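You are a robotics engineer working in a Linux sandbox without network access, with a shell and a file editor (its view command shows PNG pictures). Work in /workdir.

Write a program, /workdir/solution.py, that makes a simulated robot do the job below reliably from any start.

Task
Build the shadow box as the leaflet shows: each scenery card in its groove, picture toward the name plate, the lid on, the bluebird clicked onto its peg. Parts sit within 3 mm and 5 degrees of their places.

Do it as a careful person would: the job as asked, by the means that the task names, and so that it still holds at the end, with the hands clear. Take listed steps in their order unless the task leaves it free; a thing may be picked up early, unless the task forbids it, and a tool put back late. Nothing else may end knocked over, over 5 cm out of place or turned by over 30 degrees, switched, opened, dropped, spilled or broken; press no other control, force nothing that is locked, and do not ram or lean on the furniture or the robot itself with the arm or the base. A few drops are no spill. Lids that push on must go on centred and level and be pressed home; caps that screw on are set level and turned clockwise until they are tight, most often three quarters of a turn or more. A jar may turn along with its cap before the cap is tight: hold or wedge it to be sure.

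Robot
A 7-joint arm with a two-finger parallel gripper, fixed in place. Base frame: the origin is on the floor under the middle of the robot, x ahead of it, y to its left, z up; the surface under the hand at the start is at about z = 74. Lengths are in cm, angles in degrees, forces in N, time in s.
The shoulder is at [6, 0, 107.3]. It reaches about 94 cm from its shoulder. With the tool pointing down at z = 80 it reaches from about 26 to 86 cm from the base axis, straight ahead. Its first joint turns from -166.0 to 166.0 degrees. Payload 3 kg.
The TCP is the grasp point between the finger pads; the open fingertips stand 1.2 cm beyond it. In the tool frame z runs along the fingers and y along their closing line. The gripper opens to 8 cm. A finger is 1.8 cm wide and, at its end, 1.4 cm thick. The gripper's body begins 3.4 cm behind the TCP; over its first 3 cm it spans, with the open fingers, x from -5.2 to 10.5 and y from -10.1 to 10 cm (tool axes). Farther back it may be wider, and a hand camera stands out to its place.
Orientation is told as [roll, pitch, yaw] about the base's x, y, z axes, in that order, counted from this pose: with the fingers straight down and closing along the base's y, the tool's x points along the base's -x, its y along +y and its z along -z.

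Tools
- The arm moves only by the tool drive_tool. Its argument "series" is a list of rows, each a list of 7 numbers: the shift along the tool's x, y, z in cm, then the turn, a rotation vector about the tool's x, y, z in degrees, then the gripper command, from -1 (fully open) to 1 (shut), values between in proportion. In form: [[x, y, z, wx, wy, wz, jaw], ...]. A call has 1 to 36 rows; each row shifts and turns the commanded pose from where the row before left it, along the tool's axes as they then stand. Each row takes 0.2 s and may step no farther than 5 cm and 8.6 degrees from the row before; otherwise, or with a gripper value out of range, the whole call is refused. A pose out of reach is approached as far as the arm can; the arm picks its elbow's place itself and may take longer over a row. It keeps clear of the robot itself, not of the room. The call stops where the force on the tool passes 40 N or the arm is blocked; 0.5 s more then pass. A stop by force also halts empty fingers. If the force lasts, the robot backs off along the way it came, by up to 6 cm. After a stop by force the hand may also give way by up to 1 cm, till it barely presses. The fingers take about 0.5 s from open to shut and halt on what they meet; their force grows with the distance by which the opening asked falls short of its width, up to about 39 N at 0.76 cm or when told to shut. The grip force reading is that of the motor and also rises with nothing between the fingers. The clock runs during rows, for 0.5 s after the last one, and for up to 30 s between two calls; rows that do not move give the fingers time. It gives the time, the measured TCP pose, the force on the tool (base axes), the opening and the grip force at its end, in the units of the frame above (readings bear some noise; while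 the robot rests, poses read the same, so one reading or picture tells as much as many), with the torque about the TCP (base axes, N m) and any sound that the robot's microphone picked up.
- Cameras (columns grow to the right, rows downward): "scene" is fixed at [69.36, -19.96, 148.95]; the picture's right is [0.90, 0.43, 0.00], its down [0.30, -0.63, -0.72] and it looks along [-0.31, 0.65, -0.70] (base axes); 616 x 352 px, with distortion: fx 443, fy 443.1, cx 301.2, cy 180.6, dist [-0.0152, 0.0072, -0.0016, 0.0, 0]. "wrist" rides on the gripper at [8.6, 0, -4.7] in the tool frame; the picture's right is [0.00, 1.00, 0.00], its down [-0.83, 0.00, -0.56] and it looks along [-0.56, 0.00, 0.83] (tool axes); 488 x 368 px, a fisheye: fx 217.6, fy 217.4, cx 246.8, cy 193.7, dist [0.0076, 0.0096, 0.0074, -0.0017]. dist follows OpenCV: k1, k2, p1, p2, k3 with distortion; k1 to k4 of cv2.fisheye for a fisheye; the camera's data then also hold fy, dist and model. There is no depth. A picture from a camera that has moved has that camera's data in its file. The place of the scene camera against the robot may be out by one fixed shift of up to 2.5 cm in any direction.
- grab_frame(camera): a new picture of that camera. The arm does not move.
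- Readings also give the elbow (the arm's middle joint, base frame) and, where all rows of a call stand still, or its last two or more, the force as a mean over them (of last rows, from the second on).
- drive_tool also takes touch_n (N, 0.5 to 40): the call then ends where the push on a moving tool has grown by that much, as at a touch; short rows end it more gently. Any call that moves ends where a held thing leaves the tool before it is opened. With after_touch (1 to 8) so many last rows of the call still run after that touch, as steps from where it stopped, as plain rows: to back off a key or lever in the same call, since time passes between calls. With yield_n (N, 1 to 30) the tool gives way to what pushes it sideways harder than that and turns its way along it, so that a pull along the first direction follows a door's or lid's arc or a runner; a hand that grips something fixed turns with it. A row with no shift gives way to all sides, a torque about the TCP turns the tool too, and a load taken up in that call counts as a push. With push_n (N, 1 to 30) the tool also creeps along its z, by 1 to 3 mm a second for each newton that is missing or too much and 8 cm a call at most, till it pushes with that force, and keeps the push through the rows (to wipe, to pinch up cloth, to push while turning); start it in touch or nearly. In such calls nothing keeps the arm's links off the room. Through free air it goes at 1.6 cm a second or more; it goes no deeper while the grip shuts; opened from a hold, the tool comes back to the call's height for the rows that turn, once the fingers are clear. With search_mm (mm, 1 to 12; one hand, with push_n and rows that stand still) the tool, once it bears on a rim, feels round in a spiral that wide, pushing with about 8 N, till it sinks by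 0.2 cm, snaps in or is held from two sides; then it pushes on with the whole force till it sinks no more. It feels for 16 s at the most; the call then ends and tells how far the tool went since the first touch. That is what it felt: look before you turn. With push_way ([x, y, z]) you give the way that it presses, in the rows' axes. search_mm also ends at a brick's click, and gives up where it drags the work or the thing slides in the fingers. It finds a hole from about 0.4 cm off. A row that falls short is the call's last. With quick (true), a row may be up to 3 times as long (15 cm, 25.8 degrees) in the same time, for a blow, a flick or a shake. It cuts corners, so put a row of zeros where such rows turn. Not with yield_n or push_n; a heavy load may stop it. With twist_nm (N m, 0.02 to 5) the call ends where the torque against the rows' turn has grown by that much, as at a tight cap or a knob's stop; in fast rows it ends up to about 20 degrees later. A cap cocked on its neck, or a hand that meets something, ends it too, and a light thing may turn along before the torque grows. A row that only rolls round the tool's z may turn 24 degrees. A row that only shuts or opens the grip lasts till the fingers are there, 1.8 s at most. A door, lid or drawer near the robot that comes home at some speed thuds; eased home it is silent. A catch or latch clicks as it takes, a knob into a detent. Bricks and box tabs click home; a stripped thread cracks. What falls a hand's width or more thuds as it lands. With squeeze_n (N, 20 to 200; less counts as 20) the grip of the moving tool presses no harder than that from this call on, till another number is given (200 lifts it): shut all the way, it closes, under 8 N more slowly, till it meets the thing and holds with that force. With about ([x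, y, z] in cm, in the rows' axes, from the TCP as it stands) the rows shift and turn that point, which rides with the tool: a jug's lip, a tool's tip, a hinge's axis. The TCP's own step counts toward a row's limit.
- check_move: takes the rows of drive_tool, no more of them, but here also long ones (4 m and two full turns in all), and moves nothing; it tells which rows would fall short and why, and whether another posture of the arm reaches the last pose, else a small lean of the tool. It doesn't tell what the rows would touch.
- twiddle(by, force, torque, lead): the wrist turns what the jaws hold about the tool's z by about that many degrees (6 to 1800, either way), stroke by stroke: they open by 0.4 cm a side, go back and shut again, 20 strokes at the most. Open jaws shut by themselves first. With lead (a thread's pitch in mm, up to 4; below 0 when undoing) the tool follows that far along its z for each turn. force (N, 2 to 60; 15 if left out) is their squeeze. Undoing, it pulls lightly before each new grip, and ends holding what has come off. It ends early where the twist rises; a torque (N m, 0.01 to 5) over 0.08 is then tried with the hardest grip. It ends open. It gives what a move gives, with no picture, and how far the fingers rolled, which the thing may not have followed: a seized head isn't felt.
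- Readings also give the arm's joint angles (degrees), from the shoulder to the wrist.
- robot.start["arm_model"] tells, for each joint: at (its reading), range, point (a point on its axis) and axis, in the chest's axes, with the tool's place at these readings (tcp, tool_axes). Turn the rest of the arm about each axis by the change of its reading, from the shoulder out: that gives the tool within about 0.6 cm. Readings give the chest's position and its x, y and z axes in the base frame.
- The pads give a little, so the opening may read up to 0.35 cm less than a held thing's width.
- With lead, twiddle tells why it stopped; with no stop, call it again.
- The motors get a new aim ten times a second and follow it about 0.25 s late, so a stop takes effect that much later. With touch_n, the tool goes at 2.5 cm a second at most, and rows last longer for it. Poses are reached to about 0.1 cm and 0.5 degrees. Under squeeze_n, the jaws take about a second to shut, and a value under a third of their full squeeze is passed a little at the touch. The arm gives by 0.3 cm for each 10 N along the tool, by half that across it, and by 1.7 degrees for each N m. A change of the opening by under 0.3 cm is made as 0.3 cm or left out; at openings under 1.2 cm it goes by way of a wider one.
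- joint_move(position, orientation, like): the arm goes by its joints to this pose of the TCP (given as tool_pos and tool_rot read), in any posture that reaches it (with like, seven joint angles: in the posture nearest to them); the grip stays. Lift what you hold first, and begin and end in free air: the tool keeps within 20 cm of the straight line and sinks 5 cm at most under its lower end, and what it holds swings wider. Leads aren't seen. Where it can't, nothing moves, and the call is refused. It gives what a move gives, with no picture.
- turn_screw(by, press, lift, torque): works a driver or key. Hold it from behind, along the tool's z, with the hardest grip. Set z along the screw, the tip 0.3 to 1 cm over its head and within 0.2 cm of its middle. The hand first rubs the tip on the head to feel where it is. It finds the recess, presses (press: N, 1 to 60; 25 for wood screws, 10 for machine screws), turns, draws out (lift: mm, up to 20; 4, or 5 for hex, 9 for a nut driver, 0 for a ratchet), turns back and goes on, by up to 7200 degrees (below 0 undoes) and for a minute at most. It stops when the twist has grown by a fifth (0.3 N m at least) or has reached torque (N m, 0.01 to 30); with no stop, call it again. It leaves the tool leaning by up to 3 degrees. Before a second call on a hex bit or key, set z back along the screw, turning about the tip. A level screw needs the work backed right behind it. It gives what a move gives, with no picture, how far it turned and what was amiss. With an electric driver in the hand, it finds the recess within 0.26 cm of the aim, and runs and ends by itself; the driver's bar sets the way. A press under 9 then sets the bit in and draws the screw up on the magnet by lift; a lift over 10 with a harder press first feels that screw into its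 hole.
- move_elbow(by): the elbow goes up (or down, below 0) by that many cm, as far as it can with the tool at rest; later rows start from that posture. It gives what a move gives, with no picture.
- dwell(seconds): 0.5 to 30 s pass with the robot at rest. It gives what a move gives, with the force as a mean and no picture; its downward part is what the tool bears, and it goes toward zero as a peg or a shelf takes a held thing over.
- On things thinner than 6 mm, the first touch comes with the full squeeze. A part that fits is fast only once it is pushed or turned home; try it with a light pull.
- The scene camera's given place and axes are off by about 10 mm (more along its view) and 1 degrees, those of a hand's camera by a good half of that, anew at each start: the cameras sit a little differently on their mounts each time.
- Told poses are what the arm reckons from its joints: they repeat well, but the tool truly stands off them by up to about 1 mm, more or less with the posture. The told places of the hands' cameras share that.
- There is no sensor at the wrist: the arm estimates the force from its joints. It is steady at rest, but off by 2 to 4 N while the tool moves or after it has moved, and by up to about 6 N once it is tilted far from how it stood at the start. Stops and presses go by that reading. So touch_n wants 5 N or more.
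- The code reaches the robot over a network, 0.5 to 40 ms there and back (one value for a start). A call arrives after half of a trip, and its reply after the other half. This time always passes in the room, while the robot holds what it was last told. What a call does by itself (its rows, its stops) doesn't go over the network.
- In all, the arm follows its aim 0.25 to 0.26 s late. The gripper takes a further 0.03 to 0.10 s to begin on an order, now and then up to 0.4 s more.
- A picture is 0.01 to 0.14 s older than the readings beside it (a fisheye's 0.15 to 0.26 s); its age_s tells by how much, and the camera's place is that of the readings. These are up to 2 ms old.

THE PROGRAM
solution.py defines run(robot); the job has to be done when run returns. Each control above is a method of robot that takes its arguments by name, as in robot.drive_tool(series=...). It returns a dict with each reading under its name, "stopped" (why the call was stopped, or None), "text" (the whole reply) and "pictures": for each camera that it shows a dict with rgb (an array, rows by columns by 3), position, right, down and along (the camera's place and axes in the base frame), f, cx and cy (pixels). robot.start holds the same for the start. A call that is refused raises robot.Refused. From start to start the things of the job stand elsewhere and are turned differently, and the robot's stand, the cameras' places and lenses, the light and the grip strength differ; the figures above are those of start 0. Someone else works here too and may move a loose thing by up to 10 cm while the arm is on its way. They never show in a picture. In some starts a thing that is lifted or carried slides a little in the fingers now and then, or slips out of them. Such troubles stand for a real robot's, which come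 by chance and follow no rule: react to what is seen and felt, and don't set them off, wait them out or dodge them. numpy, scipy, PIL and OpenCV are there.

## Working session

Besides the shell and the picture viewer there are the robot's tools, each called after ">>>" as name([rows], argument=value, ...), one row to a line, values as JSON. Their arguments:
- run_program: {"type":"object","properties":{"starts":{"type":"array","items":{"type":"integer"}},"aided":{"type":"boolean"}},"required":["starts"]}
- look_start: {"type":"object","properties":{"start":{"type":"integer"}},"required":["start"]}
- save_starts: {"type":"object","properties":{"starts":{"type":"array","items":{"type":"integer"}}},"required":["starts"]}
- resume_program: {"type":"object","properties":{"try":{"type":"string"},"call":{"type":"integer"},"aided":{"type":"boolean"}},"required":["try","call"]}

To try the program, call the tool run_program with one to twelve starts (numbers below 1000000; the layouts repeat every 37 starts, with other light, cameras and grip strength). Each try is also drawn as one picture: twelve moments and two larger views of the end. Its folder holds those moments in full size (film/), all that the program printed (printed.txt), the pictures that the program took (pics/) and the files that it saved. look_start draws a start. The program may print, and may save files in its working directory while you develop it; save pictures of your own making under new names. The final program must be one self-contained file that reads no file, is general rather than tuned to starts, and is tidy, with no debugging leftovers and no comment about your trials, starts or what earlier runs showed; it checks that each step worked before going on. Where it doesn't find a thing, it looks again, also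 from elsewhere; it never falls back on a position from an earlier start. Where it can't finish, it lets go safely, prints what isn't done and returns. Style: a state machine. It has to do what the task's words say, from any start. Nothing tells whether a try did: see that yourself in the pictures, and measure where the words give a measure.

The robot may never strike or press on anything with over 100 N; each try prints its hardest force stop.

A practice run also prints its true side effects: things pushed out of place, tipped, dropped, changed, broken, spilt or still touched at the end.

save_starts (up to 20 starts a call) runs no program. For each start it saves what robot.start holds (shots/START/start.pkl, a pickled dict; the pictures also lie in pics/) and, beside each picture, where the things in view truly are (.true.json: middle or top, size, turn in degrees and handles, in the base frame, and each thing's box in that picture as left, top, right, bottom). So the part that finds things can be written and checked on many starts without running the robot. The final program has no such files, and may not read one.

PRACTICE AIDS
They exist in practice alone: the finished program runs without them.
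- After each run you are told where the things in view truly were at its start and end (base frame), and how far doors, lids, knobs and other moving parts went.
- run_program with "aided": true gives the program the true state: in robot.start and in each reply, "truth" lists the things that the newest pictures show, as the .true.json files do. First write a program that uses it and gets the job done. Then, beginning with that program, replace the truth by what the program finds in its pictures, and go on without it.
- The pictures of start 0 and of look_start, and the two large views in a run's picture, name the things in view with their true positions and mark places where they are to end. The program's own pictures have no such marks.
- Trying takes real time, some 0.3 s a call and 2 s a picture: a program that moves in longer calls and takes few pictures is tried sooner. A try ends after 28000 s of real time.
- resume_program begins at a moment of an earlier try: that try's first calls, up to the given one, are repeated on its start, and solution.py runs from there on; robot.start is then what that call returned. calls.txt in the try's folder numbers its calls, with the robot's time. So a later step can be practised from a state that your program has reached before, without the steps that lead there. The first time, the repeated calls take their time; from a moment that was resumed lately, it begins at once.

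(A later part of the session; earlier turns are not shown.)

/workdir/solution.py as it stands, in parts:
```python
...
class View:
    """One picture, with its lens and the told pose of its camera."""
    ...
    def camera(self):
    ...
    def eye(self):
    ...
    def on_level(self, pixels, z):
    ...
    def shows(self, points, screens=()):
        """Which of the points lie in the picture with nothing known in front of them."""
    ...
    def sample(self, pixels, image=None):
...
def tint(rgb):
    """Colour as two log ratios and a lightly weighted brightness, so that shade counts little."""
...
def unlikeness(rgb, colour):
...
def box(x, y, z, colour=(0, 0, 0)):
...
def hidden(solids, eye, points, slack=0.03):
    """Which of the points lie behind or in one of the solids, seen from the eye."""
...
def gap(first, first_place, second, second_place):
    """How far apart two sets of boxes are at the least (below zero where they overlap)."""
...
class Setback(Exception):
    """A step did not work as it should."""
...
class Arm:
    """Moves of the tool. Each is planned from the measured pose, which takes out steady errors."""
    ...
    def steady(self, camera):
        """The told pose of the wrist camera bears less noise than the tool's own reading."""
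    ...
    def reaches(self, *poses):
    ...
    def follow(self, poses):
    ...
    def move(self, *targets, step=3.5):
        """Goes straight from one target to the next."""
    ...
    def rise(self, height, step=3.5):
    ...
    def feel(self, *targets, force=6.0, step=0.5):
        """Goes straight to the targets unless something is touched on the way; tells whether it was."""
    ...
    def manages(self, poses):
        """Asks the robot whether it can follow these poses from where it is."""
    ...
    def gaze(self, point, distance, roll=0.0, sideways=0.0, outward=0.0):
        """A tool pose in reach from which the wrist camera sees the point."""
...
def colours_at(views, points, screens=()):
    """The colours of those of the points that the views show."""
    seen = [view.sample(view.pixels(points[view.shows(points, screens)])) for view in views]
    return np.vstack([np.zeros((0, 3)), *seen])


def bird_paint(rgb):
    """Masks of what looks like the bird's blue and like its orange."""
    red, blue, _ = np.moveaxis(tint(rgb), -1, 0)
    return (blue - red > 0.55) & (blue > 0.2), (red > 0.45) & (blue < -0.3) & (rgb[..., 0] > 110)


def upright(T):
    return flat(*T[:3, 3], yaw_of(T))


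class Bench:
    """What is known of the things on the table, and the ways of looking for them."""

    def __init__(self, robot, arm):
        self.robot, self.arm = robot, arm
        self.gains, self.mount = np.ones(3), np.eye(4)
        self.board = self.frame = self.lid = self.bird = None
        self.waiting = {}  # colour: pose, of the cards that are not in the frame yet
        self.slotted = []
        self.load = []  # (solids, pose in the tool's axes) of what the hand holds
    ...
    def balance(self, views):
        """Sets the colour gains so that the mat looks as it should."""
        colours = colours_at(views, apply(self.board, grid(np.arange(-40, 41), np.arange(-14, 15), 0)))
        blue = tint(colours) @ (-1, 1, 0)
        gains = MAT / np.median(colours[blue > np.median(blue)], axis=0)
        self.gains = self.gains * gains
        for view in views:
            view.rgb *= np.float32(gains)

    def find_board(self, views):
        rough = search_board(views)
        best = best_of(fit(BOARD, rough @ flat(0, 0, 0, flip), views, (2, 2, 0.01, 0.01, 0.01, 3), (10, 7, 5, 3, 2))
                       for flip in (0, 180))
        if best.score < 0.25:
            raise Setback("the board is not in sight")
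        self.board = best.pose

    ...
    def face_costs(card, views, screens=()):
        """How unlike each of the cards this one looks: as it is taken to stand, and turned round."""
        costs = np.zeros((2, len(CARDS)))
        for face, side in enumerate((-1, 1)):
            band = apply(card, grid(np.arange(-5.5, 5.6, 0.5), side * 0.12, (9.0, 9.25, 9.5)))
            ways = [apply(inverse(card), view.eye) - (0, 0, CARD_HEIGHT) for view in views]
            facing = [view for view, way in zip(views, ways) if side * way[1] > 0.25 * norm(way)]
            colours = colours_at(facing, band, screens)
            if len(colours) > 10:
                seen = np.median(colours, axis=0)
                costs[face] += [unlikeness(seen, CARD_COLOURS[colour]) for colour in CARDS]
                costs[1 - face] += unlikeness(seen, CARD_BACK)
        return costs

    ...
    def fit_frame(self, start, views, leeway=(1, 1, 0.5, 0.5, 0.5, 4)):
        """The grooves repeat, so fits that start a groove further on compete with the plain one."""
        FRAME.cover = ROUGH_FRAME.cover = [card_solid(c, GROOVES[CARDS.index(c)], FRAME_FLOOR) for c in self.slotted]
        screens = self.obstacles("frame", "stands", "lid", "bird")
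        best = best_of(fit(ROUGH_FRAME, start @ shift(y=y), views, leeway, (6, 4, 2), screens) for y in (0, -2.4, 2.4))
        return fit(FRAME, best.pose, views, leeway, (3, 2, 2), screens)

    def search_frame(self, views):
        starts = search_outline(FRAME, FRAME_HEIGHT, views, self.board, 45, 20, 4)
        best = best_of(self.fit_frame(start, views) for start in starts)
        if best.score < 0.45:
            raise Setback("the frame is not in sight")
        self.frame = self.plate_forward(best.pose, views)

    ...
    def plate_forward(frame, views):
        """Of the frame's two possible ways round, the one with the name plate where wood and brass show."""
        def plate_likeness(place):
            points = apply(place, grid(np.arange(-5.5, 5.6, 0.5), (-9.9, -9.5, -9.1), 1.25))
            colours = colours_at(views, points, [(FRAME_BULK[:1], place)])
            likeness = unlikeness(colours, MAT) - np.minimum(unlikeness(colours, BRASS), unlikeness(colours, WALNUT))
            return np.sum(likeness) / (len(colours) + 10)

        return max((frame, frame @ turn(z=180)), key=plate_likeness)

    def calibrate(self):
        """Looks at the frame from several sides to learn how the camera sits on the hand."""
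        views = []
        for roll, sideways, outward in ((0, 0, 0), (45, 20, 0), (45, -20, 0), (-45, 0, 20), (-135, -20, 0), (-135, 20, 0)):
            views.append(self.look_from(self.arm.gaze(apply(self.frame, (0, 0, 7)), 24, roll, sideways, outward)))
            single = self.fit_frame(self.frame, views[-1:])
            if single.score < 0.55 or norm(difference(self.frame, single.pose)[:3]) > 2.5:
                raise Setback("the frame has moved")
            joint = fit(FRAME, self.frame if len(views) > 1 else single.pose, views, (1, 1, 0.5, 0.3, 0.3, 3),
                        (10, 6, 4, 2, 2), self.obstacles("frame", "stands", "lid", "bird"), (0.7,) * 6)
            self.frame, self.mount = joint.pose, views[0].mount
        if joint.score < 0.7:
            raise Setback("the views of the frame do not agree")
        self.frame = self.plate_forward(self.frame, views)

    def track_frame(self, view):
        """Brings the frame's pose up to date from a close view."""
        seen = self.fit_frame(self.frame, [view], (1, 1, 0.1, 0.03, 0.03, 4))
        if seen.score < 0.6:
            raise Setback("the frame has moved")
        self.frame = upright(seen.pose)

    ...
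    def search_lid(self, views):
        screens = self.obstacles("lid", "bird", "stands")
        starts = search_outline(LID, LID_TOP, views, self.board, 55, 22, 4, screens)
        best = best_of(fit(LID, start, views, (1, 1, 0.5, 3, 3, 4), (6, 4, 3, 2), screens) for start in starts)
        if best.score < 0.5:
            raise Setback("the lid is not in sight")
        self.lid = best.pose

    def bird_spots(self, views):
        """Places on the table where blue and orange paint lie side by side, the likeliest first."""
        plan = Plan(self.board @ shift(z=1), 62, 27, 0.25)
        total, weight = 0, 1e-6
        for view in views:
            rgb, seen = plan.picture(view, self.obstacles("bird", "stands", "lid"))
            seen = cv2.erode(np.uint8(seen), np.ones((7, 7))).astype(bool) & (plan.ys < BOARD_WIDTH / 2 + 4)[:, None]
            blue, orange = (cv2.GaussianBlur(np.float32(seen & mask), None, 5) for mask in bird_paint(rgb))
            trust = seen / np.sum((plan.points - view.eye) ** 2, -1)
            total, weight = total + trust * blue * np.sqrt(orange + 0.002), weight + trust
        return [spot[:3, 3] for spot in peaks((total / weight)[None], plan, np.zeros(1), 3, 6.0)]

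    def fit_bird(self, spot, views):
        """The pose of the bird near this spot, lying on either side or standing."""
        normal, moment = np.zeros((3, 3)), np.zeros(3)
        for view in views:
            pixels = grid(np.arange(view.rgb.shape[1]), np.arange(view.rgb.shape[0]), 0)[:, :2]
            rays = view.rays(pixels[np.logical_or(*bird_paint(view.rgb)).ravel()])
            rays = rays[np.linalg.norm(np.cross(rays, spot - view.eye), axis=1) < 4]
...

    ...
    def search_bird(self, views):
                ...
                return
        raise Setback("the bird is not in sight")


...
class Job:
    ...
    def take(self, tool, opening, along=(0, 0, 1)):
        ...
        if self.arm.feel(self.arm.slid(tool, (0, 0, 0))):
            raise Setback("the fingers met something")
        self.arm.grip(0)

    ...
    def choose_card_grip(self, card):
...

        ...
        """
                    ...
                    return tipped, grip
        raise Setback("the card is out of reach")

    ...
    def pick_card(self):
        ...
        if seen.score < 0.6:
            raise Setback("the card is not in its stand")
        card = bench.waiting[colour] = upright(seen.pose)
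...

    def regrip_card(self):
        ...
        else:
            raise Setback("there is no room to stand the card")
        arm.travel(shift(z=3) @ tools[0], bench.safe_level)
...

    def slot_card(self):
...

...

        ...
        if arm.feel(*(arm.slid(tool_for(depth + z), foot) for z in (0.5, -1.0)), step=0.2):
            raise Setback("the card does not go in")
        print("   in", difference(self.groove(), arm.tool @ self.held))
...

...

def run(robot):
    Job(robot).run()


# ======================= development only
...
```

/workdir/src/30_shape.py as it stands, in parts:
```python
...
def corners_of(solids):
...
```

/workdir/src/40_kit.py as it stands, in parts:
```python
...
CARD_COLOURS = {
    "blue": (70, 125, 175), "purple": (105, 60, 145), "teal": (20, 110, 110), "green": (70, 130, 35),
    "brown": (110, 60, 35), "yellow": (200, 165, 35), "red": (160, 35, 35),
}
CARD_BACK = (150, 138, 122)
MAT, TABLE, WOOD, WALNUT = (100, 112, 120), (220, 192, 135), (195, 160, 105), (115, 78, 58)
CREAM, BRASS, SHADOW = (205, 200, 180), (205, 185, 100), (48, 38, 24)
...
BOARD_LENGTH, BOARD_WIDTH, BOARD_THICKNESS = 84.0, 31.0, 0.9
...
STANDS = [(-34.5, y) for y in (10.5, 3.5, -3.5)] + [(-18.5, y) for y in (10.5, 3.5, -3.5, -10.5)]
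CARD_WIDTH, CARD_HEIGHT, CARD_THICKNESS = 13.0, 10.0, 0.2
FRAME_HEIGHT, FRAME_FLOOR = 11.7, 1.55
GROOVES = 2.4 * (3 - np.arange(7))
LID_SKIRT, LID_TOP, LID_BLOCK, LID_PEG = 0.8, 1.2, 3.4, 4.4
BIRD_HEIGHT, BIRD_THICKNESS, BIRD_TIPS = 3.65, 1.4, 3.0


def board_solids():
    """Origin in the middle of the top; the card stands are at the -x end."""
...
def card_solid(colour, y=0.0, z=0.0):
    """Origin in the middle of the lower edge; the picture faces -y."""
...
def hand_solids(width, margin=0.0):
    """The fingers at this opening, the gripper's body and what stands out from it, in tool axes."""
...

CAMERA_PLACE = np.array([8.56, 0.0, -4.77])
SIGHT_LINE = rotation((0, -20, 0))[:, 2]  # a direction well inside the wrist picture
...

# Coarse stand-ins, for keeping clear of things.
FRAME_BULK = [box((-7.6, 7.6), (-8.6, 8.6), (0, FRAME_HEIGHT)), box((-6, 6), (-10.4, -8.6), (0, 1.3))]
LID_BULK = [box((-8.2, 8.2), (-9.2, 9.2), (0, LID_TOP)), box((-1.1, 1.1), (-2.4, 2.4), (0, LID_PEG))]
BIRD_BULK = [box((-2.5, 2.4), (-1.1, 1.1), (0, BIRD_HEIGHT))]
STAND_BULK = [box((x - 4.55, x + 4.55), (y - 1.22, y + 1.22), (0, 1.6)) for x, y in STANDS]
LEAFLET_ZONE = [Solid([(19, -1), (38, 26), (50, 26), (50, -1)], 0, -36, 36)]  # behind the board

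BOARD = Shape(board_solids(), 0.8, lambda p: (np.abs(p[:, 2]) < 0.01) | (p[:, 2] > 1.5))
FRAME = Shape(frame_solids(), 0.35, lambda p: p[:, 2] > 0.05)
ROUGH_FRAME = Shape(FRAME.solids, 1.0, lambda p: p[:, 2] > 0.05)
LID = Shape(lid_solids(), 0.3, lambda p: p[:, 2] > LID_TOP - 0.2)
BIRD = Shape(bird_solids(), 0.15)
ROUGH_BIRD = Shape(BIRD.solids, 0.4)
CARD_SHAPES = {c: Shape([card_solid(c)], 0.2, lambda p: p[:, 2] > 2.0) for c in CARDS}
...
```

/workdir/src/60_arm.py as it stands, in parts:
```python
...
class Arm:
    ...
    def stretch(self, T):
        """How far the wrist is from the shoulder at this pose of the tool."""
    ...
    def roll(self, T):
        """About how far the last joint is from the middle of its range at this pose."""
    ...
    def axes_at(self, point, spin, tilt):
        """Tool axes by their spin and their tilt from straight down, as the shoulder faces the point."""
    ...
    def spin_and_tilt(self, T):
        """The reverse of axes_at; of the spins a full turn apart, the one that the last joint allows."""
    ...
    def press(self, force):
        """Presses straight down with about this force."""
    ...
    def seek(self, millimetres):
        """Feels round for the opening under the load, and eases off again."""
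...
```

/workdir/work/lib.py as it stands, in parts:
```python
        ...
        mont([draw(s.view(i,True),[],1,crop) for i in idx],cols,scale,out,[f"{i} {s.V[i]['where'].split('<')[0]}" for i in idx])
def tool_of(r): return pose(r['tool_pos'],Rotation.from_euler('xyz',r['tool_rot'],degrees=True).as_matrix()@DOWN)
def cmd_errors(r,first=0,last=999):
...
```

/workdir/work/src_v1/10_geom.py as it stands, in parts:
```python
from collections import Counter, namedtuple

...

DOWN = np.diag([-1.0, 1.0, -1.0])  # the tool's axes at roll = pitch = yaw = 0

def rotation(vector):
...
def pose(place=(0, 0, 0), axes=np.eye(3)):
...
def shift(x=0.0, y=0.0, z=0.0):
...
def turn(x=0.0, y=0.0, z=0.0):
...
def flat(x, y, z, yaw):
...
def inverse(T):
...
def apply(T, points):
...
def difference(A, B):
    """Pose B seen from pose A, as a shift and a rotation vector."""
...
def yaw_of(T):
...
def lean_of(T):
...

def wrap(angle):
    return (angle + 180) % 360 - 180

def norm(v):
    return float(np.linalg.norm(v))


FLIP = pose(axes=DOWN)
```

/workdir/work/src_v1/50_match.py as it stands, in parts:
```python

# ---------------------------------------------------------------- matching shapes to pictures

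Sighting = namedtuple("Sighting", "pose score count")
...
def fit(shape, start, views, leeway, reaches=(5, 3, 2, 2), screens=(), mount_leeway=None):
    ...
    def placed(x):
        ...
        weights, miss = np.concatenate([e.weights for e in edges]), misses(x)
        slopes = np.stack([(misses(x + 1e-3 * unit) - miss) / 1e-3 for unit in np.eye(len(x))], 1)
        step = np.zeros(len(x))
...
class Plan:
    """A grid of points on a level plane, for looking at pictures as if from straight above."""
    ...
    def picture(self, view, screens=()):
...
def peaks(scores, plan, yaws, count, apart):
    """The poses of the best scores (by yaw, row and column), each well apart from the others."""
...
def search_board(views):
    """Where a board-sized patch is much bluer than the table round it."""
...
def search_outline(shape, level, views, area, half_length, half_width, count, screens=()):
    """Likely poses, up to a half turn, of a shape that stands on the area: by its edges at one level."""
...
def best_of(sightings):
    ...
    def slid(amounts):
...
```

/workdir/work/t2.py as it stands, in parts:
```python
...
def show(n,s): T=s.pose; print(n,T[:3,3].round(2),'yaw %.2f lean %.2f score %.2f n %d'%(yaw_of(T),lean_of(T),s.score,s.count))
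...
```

View /workdir/work/a.png

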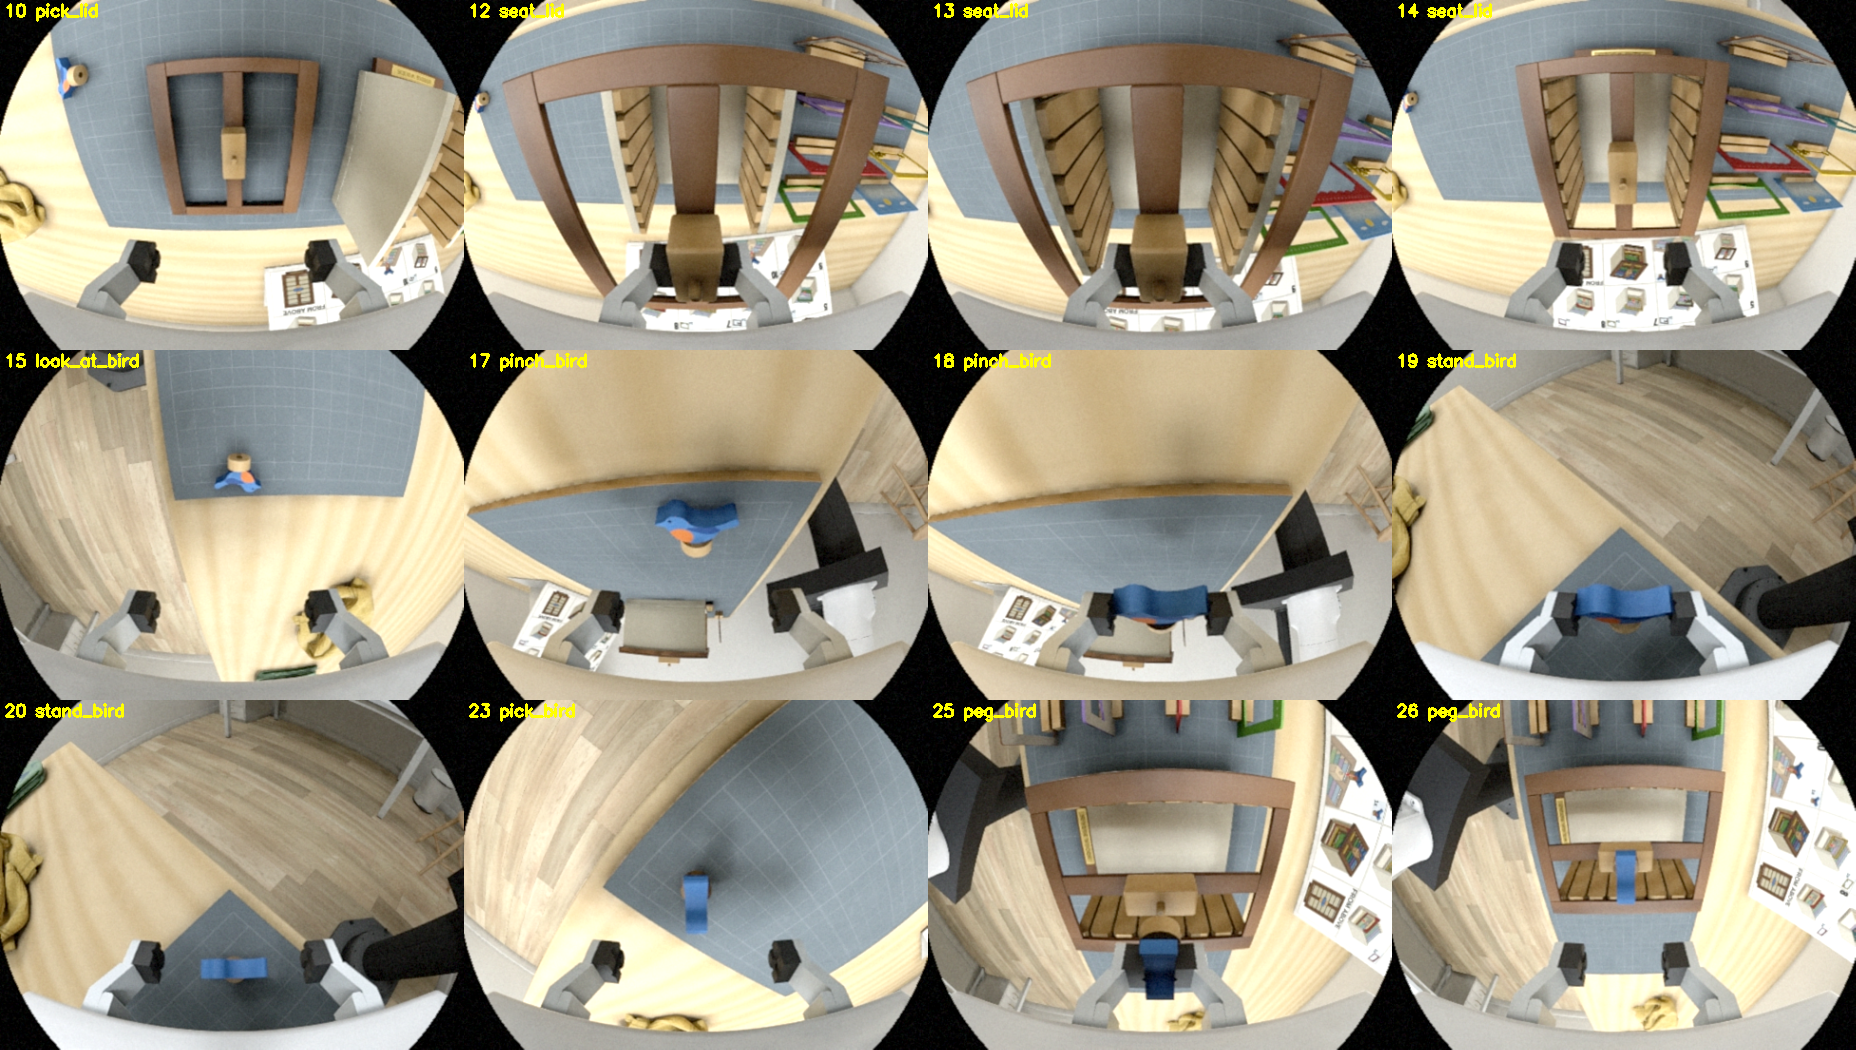

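```bash
cd /workdir; cat > src/70_bench.py <<'E'


# ---------------------------------------------------------------- finding the things


def grid(xs, ys, zs):
    return np.stack(np.meshgrid(xs, ys, zs), -1).reshape(-1, 3)


def colours_at(views, points, screens=()):
    """The colours of those of the points that the views show."""
    seen = [view.sample(view.pixels(points[view.shows(points, screens)])) for view in views]
    return np.vstack([np.zeros((0, 3)), *seen])


def bird_paint(rgb):
    """Masks of what looks like the bird's blue and like its orange."""
    red, blue, _ = np.moveaxis(tint(rgb), -1, 0)
    return (blue - red > 0.55) & (blue > 0.2), (red > 0.45) & (blue < -0.3) & (rgb[..., 0] > 110)


def face_costs(card, views, screens=()):
    """How unlike each of the cards this one looks: as it is taken to stand, and turned round."""
    costs = np.zeros((2, len(CARDS)))
    for face, side in enumerate((-1, 1)):
        band = apply(card, grid(np.arange(-5.5, 5.6, 0.5), side * 0.12, (9.0, 9.25, 9.5)))
        ways = [apply(inverse(card), view.eye) - (0, 0, CARD_HEIGHT) for view in views]
        facing = [view for view, way in zip(views, ways) if side * way[1] > 0.25 * norm(way)]
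        colours = colours_at(facing, band, screens)
        if len(colours) > 10:
            seen = np.median(colours, axis=0)
            costs[face] += [unlikeness(seen, CARD_COLOURS[colour]) for colour in CARDS]
            costs[1 - face] += unlikeness(seen, CARD_BACK)
    return costs


def plate_forward(frame, views):
    """Of the frame's two possible ways round, the one with the name plate where wood and brass show."""
    def plate_likeness(place):
        points = apply(place, grid(np.arange(-5.5, 5.6, 0.5), (-9.9, -9.5, -9.1), 1.25))
        colours = colours_at(views, points, [(FRAME_BULK[:1], place)])
        likeness = unlikeness(colours, MAT) - np.minimum(unlikeness(colours, BRASS), unlikeness(colours, WALNUT))
        return np.sum(likeness) / (len(colours) + 10)

    return max((frame, frame @ turn(z=180)), key=plate_likeness)


class Bench:
    """What is known of the things on the table, and the ways of looking for them."""

    def __init__(self, robot, arm):
        self.robot, self.arm = robot, arm
        self.gains, self.mount = np.ones(3), np.eye(4)
        self.board = self.frame = self.lid = self.bird = None
        self.waiting = {}  # colour: pose on the board, of the cards that are in their stands
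        self.placed = []  # the parts that are built in
        self.load, self.held = [], np.eye(4)  # the solids in the hand, and their pose in the tool's axes

    # ---- getting about

    def obstacles(self, *but):
        things = {colour: ([card_solid(colour)], self.board @ place) for colour, place in self.waiting.items()}
        things.update(stands=(STAND_BULK, self.board), frame=(FRAME_BULK, self.frame),
                      lid=(LID_BULK, self.lid), bird=(BIRD_BULK, self.bird))
        return [thing for name, thing in things.items() if name not in but and thing[1] is not None]

    def room(self, solids, place, *but):
        """The least gap between these solids and the known things."""
        return min(gap(solids, place, *thing) for thing in [*self.obstacles(*but), (LEAFLET_ZONE, self.board)])

    def route(self, start, target):
        tops = [apply(place, corners_of(solids))[:, 2].max() for solids, place in self.obstacles()]
        hull = np.vstack([corners_of(whole_hand(8)), (0, 0, 3), *(apply(self.held, s.corners) for s in self.load)])
        return self.arm.route(start, target, max(self.board[2, 3] + FRAME_HEIGHT, *tops) + 2.5, hull)

    def go(self, target):
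        """Takes the hand and its load to the target, over everything."""
        self.arm.follow(self.route(self.arm.tool, target))

    def can_go(self, *targets):
        starts = [self.arm.tool, *targets]
        return self.arm.manages([T for start, target in zip(starts, targets) for T in self.route(start, target)])

    def mat_spots(self, margin):
        """Places on the mat that are this far inside its edges."""
        x, y = BOARD_LENGTH / 2 - margin, BOARD_WIDTH / 2 - margin
        return [self.board @ pose(point) for point in grid(np.linspace(-x, x, 19), np.linspace(-y, y, 5), 0)]

    # ---- pictures

    def look(self):
        view = View(self.robot.grab_frame(camera="wrist")["pictures"]["wrist"], self.gains)
        self.arm.steady(view.told)
        view.mount, tool = self.mount, self.arm.tool
        view.screens = [(hand_solids(self.arm.width, 0.3), tool), (self.load, tool @ self.held)]
        return view

    def look_from(self, target):
        self.go(target)
        return self.look()

    def overview(self, spin):
        spots = list(apply(self.board, [(x, 0, 0) for x in (-26, 0, 26)]))
        if norm(spots[0] - self.arm.tool[:3, 3]) > norm(spots[2] - self.arm.tool[:3, 3]):
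            spots.reverse()
        return [self.look_from(self.arm.gaze(spot, 38, spin)) for spot in spots]

    def sweep(self):
        """Pictures of the table to either side of the hand, and one from the fixed camera."""
        views = [View(self.robot.grab_frame(camera="scene")["pictures"]["scene"], self.gains)]
        first = pose(self.robot.start["tool_pos"]) @ shift(z=6)
        for sideways in (-30, 30):
            views.append(self.look_from(first @ pose(axes=self.arm.axes_at(first[:3, 3], 0, (sideways, -20, 0)))))
        return views

    def balance(self, views):
        """Sets the colour gains so that the mat looks as it should."""
        colours = colours_at(views, apply(self.board, grid(np.arange(-40, 41), np.arange(-14, 15), 0)))
        blue = tint(colours) @ (-1, 1, 0)
        gains = MAT / np.median(colours[blue > np.median(blue)], axis=0)
        self.gains = self.gains * gains
        for view in views:
            view.rgb *= np.float32(gains)

    # ---- the board and the cards

    def find_board(self, views):
        rough = search_board(views)
        best = best_of(fit(BOARD, rough @ turn(z=flip), views, (2, 2, 0.01, 0.01, 0.01, 3), (10, 7, 5, 3, 2))
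                       for flip in (0, 180))
        if best.score < 0.2:
            raise Setback("the board is not in sight")
        self.board = best.pose

    def track_board(self, views):
        seen = fit(BOARD, self.board, views, (1, 1, 0.1, 0.1, 0.1, 2), (8, 5, 3, 2, 2), self.obstacles("stands"))
        self.board = upright(seen.pose)

    def sort_cards(self, stands):
        """Tells by their colours which card is in which of these stands."""
        cards = [self.board @ stand for stand in stands]
        middle = np.mean([card[:3, 3] for card in cards], axis=0) + (0, 0, CARD_HEIGHT)
        views = [self.look_from(self.arm.gaze(middle, 30, 0, 0, 25))]
        screens = [([card_solid(CARDS[0])], card) for card in cards]
        costs = np.array([face_costs(card, views, screens).min(0) for card in cards])[:, -len(cards):]
        self.waiting = {CARDS[-len(cards):][k]: stands[row] for row, k in zip(*linear_sum_assignment(costs))}

    # ---- the frame

    def groove(self, colour):
        return self.frame @ shift(0, GROOVES[CARDS.index(colour)], FRAME_FLOOR)

    def fit_frame(self, start, views, leeway=(1, 1, 0.5, 0.5, 0.5, 4)):
        """The grooves repeat, so fits that start a groove further on compete with the plain one."""
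        FRAME.cover = ROUGH_FRAME.cover = [card_solid(colour, y, FRAME_FLOOR)
                                           for colour, y in zip(CARDS, GROOVES) if colour in self.placed]
        screens = self.obstacles("frame", "stands", "lid", "bird")
        best = best_of(fit(ROUGH_FRAME, start @ shift(y=y), views, leeway, (6, 4, 2), screens) for y in (0, -2.4, 2.4))
        return fit(FRAME, best.pose, views, leeway, (3, 2, 2), screens)

    def search_frame(self, views):
        starts = search_outline(FRAME, FRAME_HEIGHT, views, self.board, 45, 20, 4)
        best = best_of(self.fit_frame(start, views) for start in starts)
        if best.score < 0.35:
            raise Setback("the frame is not in sight")
        self.frame = upright(plate_forward(best.pose, views))

    def calibrate(self):
        """Looks at the frame from several sides to learn how the camera sits on the hand."""
        views = []
        for angles in ((0, 0, 0), (45, 20, 0), (45, -20, 0), (-45, 0, 20), (-135, -20, 0), (-135, 20, 0)):
            views.append(self.look_from(self.arm.gaze(apply(self.frame, (0, 0, 7)), 24, *angles)))
            single = self.fit_frame(self.frame, views[-1:])
            if single.score < 0.5 or norm(difference(self.frame, single.pose)[:3]) > 2.5:
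                raise Setback("the frame is not where it was")
            joint = fit(FRAME, self.frame if len(views) > 1 else single.pose, views, (1, 1, 0.5, 0.3, 0.3, 3),
                        (10, 6, 4, 2, 2), self.obstacles("frame", "stands", "lid", "bird"), (0.7,) * 6)
            self.frame, self.mount = joint.pose, views[0].mount
        if joint.score < 0.65:
            raise Setback("the views of the frame do not agree")
        self.frame = upright(plate_forward(self.frame, views))

    def track_frame(self, view):
        """Brings the frame's pose up to date from a close view."""
        seen = self.fit_frame(self.frame, [view], (1, 1, 0.1, 0.03, 0.03, 4))
        if seen.score < 0.55 or norm(difference(self.frame, seen.pose)[:3]) > 1.0:
            raise Setback("the frame is not where it was")
        self.frame = upright(seen.pose)

    # ---- the lid

    def search_lid(self, views, heights):
        """Looks for the lid at these heights above the board."""
        screens = self.obstacles("lid", "bird", "stands", "frame")
        best = best_of(fit(LID, start, views, (1, 1, 0.5, 3, 3, 4), (6, 4, 3, 2), screens + self.screens_at(height))
                       for height in heights
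                       for start in search_outline(LID, LID_TOP, views, self.board @ shift(z=height), 55, 22, 4,
                                                   screens + self.screens_at(height)))
        if best.score < 0.45:
            raise Setback("the lid is not in sight")
        self.lid = best.pose

    def screens_at(self, height):
        return [(FRAME_BULK, self.frame)] if height < FRAME_HEIGHT / 2 else []

    def track_lid(self, view):
        screens = self.screens_at(self.lid[2, 3] - self.board[2, 3])
        if "bird" in self.placed:
            screens = [(BIRD_BULK, self.bird)]
        seen = fit(LID, self.lid, [view], (1, 1, 0.5, 3, 3, 4), (8, 5, 3, 2, 2), screens)
        if seen.score < 0.55:
            raise Setback("the lid is not where it was")
        self.lid = seen.pose

    def frame_under_lid(self):
        """The pose of the frame that goes with the lid's, turned as little as may be from what it was."""
        frame = upright(self.lid) @ shift(z=-LID_SEAT)
        return max((frame, frame @ turn(z=180)), key=lambda T: T[:3, 0] @ self.frame[:3, 0])

    # ---- the bird

    def bird_spots(self, views):
        """Places on the table where blue and orange paint lie side by side, the likeliest first."""
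        plan = Plan(self.board @ shift(z=1), 62, 27, 0.25)
        total, weight = 0, 1e-6
        for view in views:
            rgb, seen = plan.picture(view, self.obstacles("bird", "stands", "lid"))
            seen = cv2.erode(np.uint8(seen), np.ones((7, 7))).astype(bool) & (plan.ys < BOARD_WIDTH / 2 + 4)[:, None]
            blue, orange = (cv2.GaussianBlur(np.float32(seen & mask), None, 5) for mask in bird_paint(rgb))
            trust = seen / np.sum((plan.points - view.eye) ** 2, -1)
            total, weight = total + trust * blue * np.sqrt(orange + 0.002), weight + trust
        return [spot[:3, 3] for spot in peaks((total / weight)[None], plan, np.zeros(1), 3, 6.0)]

    def fit_bird(self, spot, views):
        """The pose of the bird near this spot, lying on either side or standing."""
        screens = self.obstacles("bird", "stands")
        normal, moment = np.zeros((3, 3)), np.zeros(3)
        for view in views:
            pixels = grid(np.arange(view.rgb.shape[1]), np.arange(view.rgb.shape[0]), 0)[:, :2]
            points = view.on_level(pixels[np.logical_or(*bird_paint(view.rgb)).ravel()], spot[2] + 0.7)
            points = points[np.linalg.norm(points - spot, axis=1) < 5]
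            points = points[view.shows(points, screens)]
            if len(points) < 100:
                return Sighting(pose(spot), 0.0, 0)
            ray = unit(points.mean(0) - view.eye)
            across = np.eye(3) - np.outer(ray, ray)
            normal, moment = normal + across, moment + across @ view.eye
        middle = np.linalg.solve(normal + 0.01 * np.eye(3), moment + 0.01 * spot)
        starts = [flat(*middle, yaw) @ turn(x=tilt) @ shift(z=-2.4) for yaw in range(0, 360, 20) for tilt in (99, -99, 0)]
        leeway = (0.5, 0.5, 0.5, 12, 12, 12)
        rough = sorted((fit(ROUGH_BIRD, start, views, leeway, (8, 5, 3), screens) for start in starts),
                       key=lambda s: -s.score)
        return best_of(fit(BIRD, s.pose, views, leeway, (5, 3, 2, 2), screens) for s in rough[:4])

    def look_at_bird(self, spot):
        """Two close views from as far apart as the things round it allow."""
        tools = [self.arm.gaze(spot, 22, spin, sideways, outward)
                 for spin in (0, -45, -90, 45, -135) for sideways in (-15, 0, 15) for outward in (0, 15)]
        ring = spot + grid((-2.5, 2.5), (-2.5, 2.5), 0)
        tools = [T for T in tools if self.arm.reaches(T) and self.room(whole_hand(8), T, "bird") > 2
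                 and not hidden(FRAME_BULK, *np.split(apply(inverse(self.frame), [apply(T, CAMERA_PLACE), *ring]), [1])[0:1][0], apply(inverse(self.frame), ring)).any()]
        if not tools:
            return Sighting(pose(spot), 0.0, 0)
        pair = max(((a, b) for a in tools for b in tools), key=lambda pair: (
            min(norm(apply(pair[0], CAMERA_PLACE) - apply(pair[1], CAMERA_PLACE)), 14)
            - abs(self.arm.roll(pair[0]) - self.arm.roll(pair[1])) / 45
            - abs(self.arm.roll(pair[0]) - self.arm.roll(self.arm.tool)) / 90))
        return self.fit_bird(spot, [self.look_from(T) for T in pair])

    def search_bird(self, spots):
        for spot in spots:
            seen = self.look_at_bird(spot)
            if seen.score > 0.55:
                self.bird = seen.pose
                return
        raise Setback("the bird is not in sight")
E
python3 - <<'E'
p='/workdir/src/70_bench.py'; s=open(p).read()
a=s.index('        ring = spot + grid'); b=s.index('        if not tools:')
s=s[:a]+'''        ring, back = spot + grid((-2.5, 2.5), (-2.5, 2.5), 0), inverse(self.frame)
        tools = [T for T in tools if self.arm.reaches(T) and self.room(whole_hand(8), T, "bird") > 2
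                 and not hidden(FRAME_BULK[:1], apply(back @ T, CAMERA_PLACE), apply(back, ring)).any()]
'''+s[b:]
open(p,'w').write(s)
p='/workdir/src/10_geom.py'; s=open(p).read()
s=s.replace('''def wrap(angle)''','''def upright(T):
    return flat(*T[:3, 3], yaw_of(T))


def wrap(angle)''')
s=s.replace('''    return float(np.linalg.norm(v))
''','''    return float(np.linalg.norm(v))


def unit(v):
    return np.asarray(v) / norm(v)
''')
s=s.replace('''DOWN = np.diag''','''UP = np.array([0.0, 0.0, 1.0])
DOWN = np.diag''')
open(p,'w').write(s)
p='/workdir/src/50_match.py'; s=open(p).read()
s=s.replace("for unit in np.eye(len(x))]","for axis in np.eye(len(x))]").replace("1e-3 * unit)","1e-3 * axis)")
open(p,'w').write(s)
p='/workdir/src/40_kit.py'; s=open(p).read()
s=s.replace('''LID_SKIRT, LID_TOP, LID_BLOCK, LID_PEG = 0.8, 1.2, 3.4, 4.4
''','''LID_SKIRT, LID_TOP, LID_BLOCK, LID_PEG = 0.8, 1.2, 3.4, 4.4
LID_SEAT = FRAME_HEIGHT - LID_SKIRT
''')
a=s.index('CAMERA_PLACE = '); b=s.index('# Coarse stand-ins')
s=s[:a]+'''def whole_hand(width):
    """The hand with its camera and the wrist behind it."""
    return hand_solids(width) + [box((2.4, 10.5), (-2.8, 2.8), (-12, -5.8)), box((2.4, 12.2), (-2.8, 2.8), (-12, -7.5)),
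                                 box((-5.5, 5.5), (-5.5, 5.5), (-28, -10.5))]


CAMERA_PLACE = np.array([8.56, 0.0, -4.77])
SIGHT_LINE = rotation((0, -20, 0))[:, 2]  # a direction well inside the wrist picture

'''+s[b:]
s=s.replace('''LEAFLET_ZONE =''','''GROUND = [board_solids()[0], box((-80, 80), (-50, 50), (-5, -BOARD_THICKNESS))]
LEAFLET_ZONE =''')
open(p,'w').write(s)
E
cat > src/80_job.py <<'E'


# ---------------------------------------------------------------- grips

PARTS = (*CARDS, "lid", "bird")
CARD_GRIP = shift(z=CARD_HEIGHT - 0.3)
LID_GRIP = shift(z=2.65)
BIRD_GRIP = shift(z=2.5)

# On a card's upper edge, ever further from the plain grip: tip in the stand, way off centre, lean of the hand.
CARD_GRIPS = ((0, 0, 0), (0, 4, 12), (0, 4.5, 20), (0, 5.2, 32), (1.2, 5.4, 33), (2.2, 5.6, 34))


def centred(card):
    """A card's pose in the tool's axes once the pads have centred it and turned it parallel to themselves."""
    x, z = (card[:3, k] * (1, 0, 1) for k in (0, 2))
    return pose(card[:3, 3] * (1, 0, 1), Rotation.from_matrix(np.c_[x, np.cross(z, x), z]).as_matrix())


def is_plain(held):
    """Whether a card hangs straight from the middle of its upper edge."""
    grip = apply(inverse(held), (0, 0, 0)) - CARD_GRIP[:3, 3]
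    return lean_of(held @ FLIP) < 3 and abs(grip[0]) < 1.0 and abs(grip[2]) < 0.7


def resting(bird, held):
    """The held bird's pose, raised or lowered until it or a finger is just over level zero.

    Also gives the height of the gripper's body then.
    """
    tool, hand = bird @ inverse(held), whole_hand(7.5)
    heights = [apply(tool, solid.corners)[:, 2].min() for solid in hand]
    lift = -min(apply(bird, corners_of(BIRD.solids))[:, 2].min() - 0.1, heights[2] - 0.2, heights[4] - 0.2)
    return shift(z=lift) @ bird, min(heights[:2] + heights[6:]) + lift


def standing(held):
    """The most upright rest that the hand can give the bird, from which it rocks onto its base; or None."""
    for tilt in sorted(range(-20, 21, 2), key=abs):
        bird, clear = resting(turn(x=tilt), held)
        if clear > 0.6 and lean_of(bird @ inverse(held) @ FLIP) < 60:
            return bird
    return None


def bird_pinches(bird, board):
    """Ways to take the lying bird, as merit, tool pose, opening and the width that the fingers should meet.

    A hand that leans toward the head and pinches beak and tail can stand it up; any other can only move it.
    """
    along = unit(bird[:3, 0] * (1, 1, 0))
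    head = np.cross(along, UP) * np.sign(np.cross(along, UP) @ bird[:3, 2])
    for middle, closing, toward, opening, widths in (((0, 0, BIRD_TIPS), along, head, 7.5, (4.0, 5.2)),
                                                     ((-0.3, 0, 1.5), head, along, 6.6, (2.4, 4.1))):
        middle = apply(bird, middle)
        for lean, side in product((-30, -15, 0, 15, 22, 28, 36, 44), (1, -1)):
            down = -np.cos(np.radians(lean)) * UP - np.sin(np.radians(lean)) * toward
            axes = np.c_[np.cross(side * closing, down), side * closing, down]
            for height in np.arange(0.5, 1.6, 0.1):
                tool = pose(middle + height * UP, axes)
                hands = [whole_hand(width) for width in (opening, widths[0])]
                if min(gap(hand, tool, GROUND, board) for hand in hands) > 0.17:
                    break
            overlap = BIRD_THICKNESS / 2 - height + np.abs(axes[2, ::2]) @ (0.9, 1.2)
            if overlap > 0.5 and gap(hands[0][:2] + hands[0][6:], tool, GROUND, board) > 0.6:
                rest = standing(inverse(tool) @ bird)
                merit = 2 * min(overlap, 1.1) + (-abs(lean) / 30 if rest is None else 6 - lean_of(rest) / 20)
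                yield merit, tool, opening, widths


# ---------------------------------------------------------------- the job


class Job:
    """A state machine: each state is a method that returns the next one. A setback leads to recover."""

    TRIES = 7

    def __init__(self, robot):
        self.robot = robot
        self.arm = Arm(robot)
        self.bench = Bench(robot, self.arm)
        self.surveyed = False
        self.setbacks = Counter()
        self.source = None  # where the tool took its load, the opening it came in with, and the load's width
        self.stand = None  # where on the board the card in the hand came from

    def run(self):
        state = self.survey
        while state:
            try:
                state = state()
            except (Setback, self.robot.Refused) as trouble:
                step = self.part if self.surveyed else "survey"
                print(f"{step}: {trouble}")
                self.setbacks[step] += 1
                state = None if state == self.give_up else self.recover if self.setbacks[step] < self.TRIES else self.give_up
        missing = [part for part in PARTS if part not in self.bench.placed]
        print("Not done: " + ", ".join(missing) if missing else "The shadow box is built.")

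    @property
    def part(self):
        """The part whose turn it is."""
        return next((part for part in PARTS if part not in self.bench.placed), None)

    def next_step(self):
        holding = bool(self.bench.load)
        if self.part in CARDS:
            return self.slot_card if holding else self.pick_card
        if self.part == "lid":
            return self.seat_lid if holding else self.pick_lid
        if self.part == "bird":
            return self.peg_bird if holding else self.find_bird
        return self.withdraw

    # ---- handling

    def shut_on(self, solids, place, opening, widths):
        """Shuts the fingers and checks that they meet the width of the thing."""
        arm, bench = self.arm, self.bench
        arm.grip(0)
        if not widths[0] < arm.width < widths[1]:
            arm.grip(opening)
            raise Setback("the fingers did not get hold")
        bench.load, bench.held = solids, inverse(arm.tool) @ place
        self.source = arm.tool, opening, arm.width

    def take(self, solids, place, tool, opening, widths):
        """Comes down to the tool pose with the fingers at this opening, and shuts them."""
        self.arm.jaw = 1 - opening / 4
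        self.arm.move(shift(z=3) @ tool, step=1.5)
        if self.arm.feel(self.arm.slid(tool)):
            raise Setback("the fingers met something")
        self.shut_on(solids, place, opening, widths)

    def let_go(self, opening):
        self.arm.grip(opening)
        self.bench.load = []

    def refit_load(self, shape, view, leeway, least):
        """Brings up to date how the load sits in the fingers."""
        view.screens = view.screens[:1]
        seen = fit(shape, self.arm.tool @ self.bench.held, [view], leeway, (10, 7, 5, 3, 2, 2))
        if seen.score > least:
            self.bench.held = inverse(self.arm.tool) @ seen.pose
        return seen.score > least

    # ---- finding things, at the start and after a setback

    def survey(self):
        bench = self.bench
        bench.mount, bench.frame, bench.lid, bench.bird, bench.waiting = np.eye(4), None, None, None, {}
        bench.board = search_board([View(picture) for picture in self.robot.start["pictures"].values()])
        if self.setbacks["survey"] > 1:
            bench.board = search_board(bench.sweep())
        views = bench.overview(self.fresh_spin("survey"))
        bench.find_board(views)
        bench.balance(views)
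        bench.search_frame(views)
        bench.calibrate()
        for view in views:
            view.mount = bench.mount
        bench.track_board(views)
        bench.sort_cards([shift(x, y) for x, y in STANDS])
        self.surveyed = True
        bench.search_lid(views, [0])
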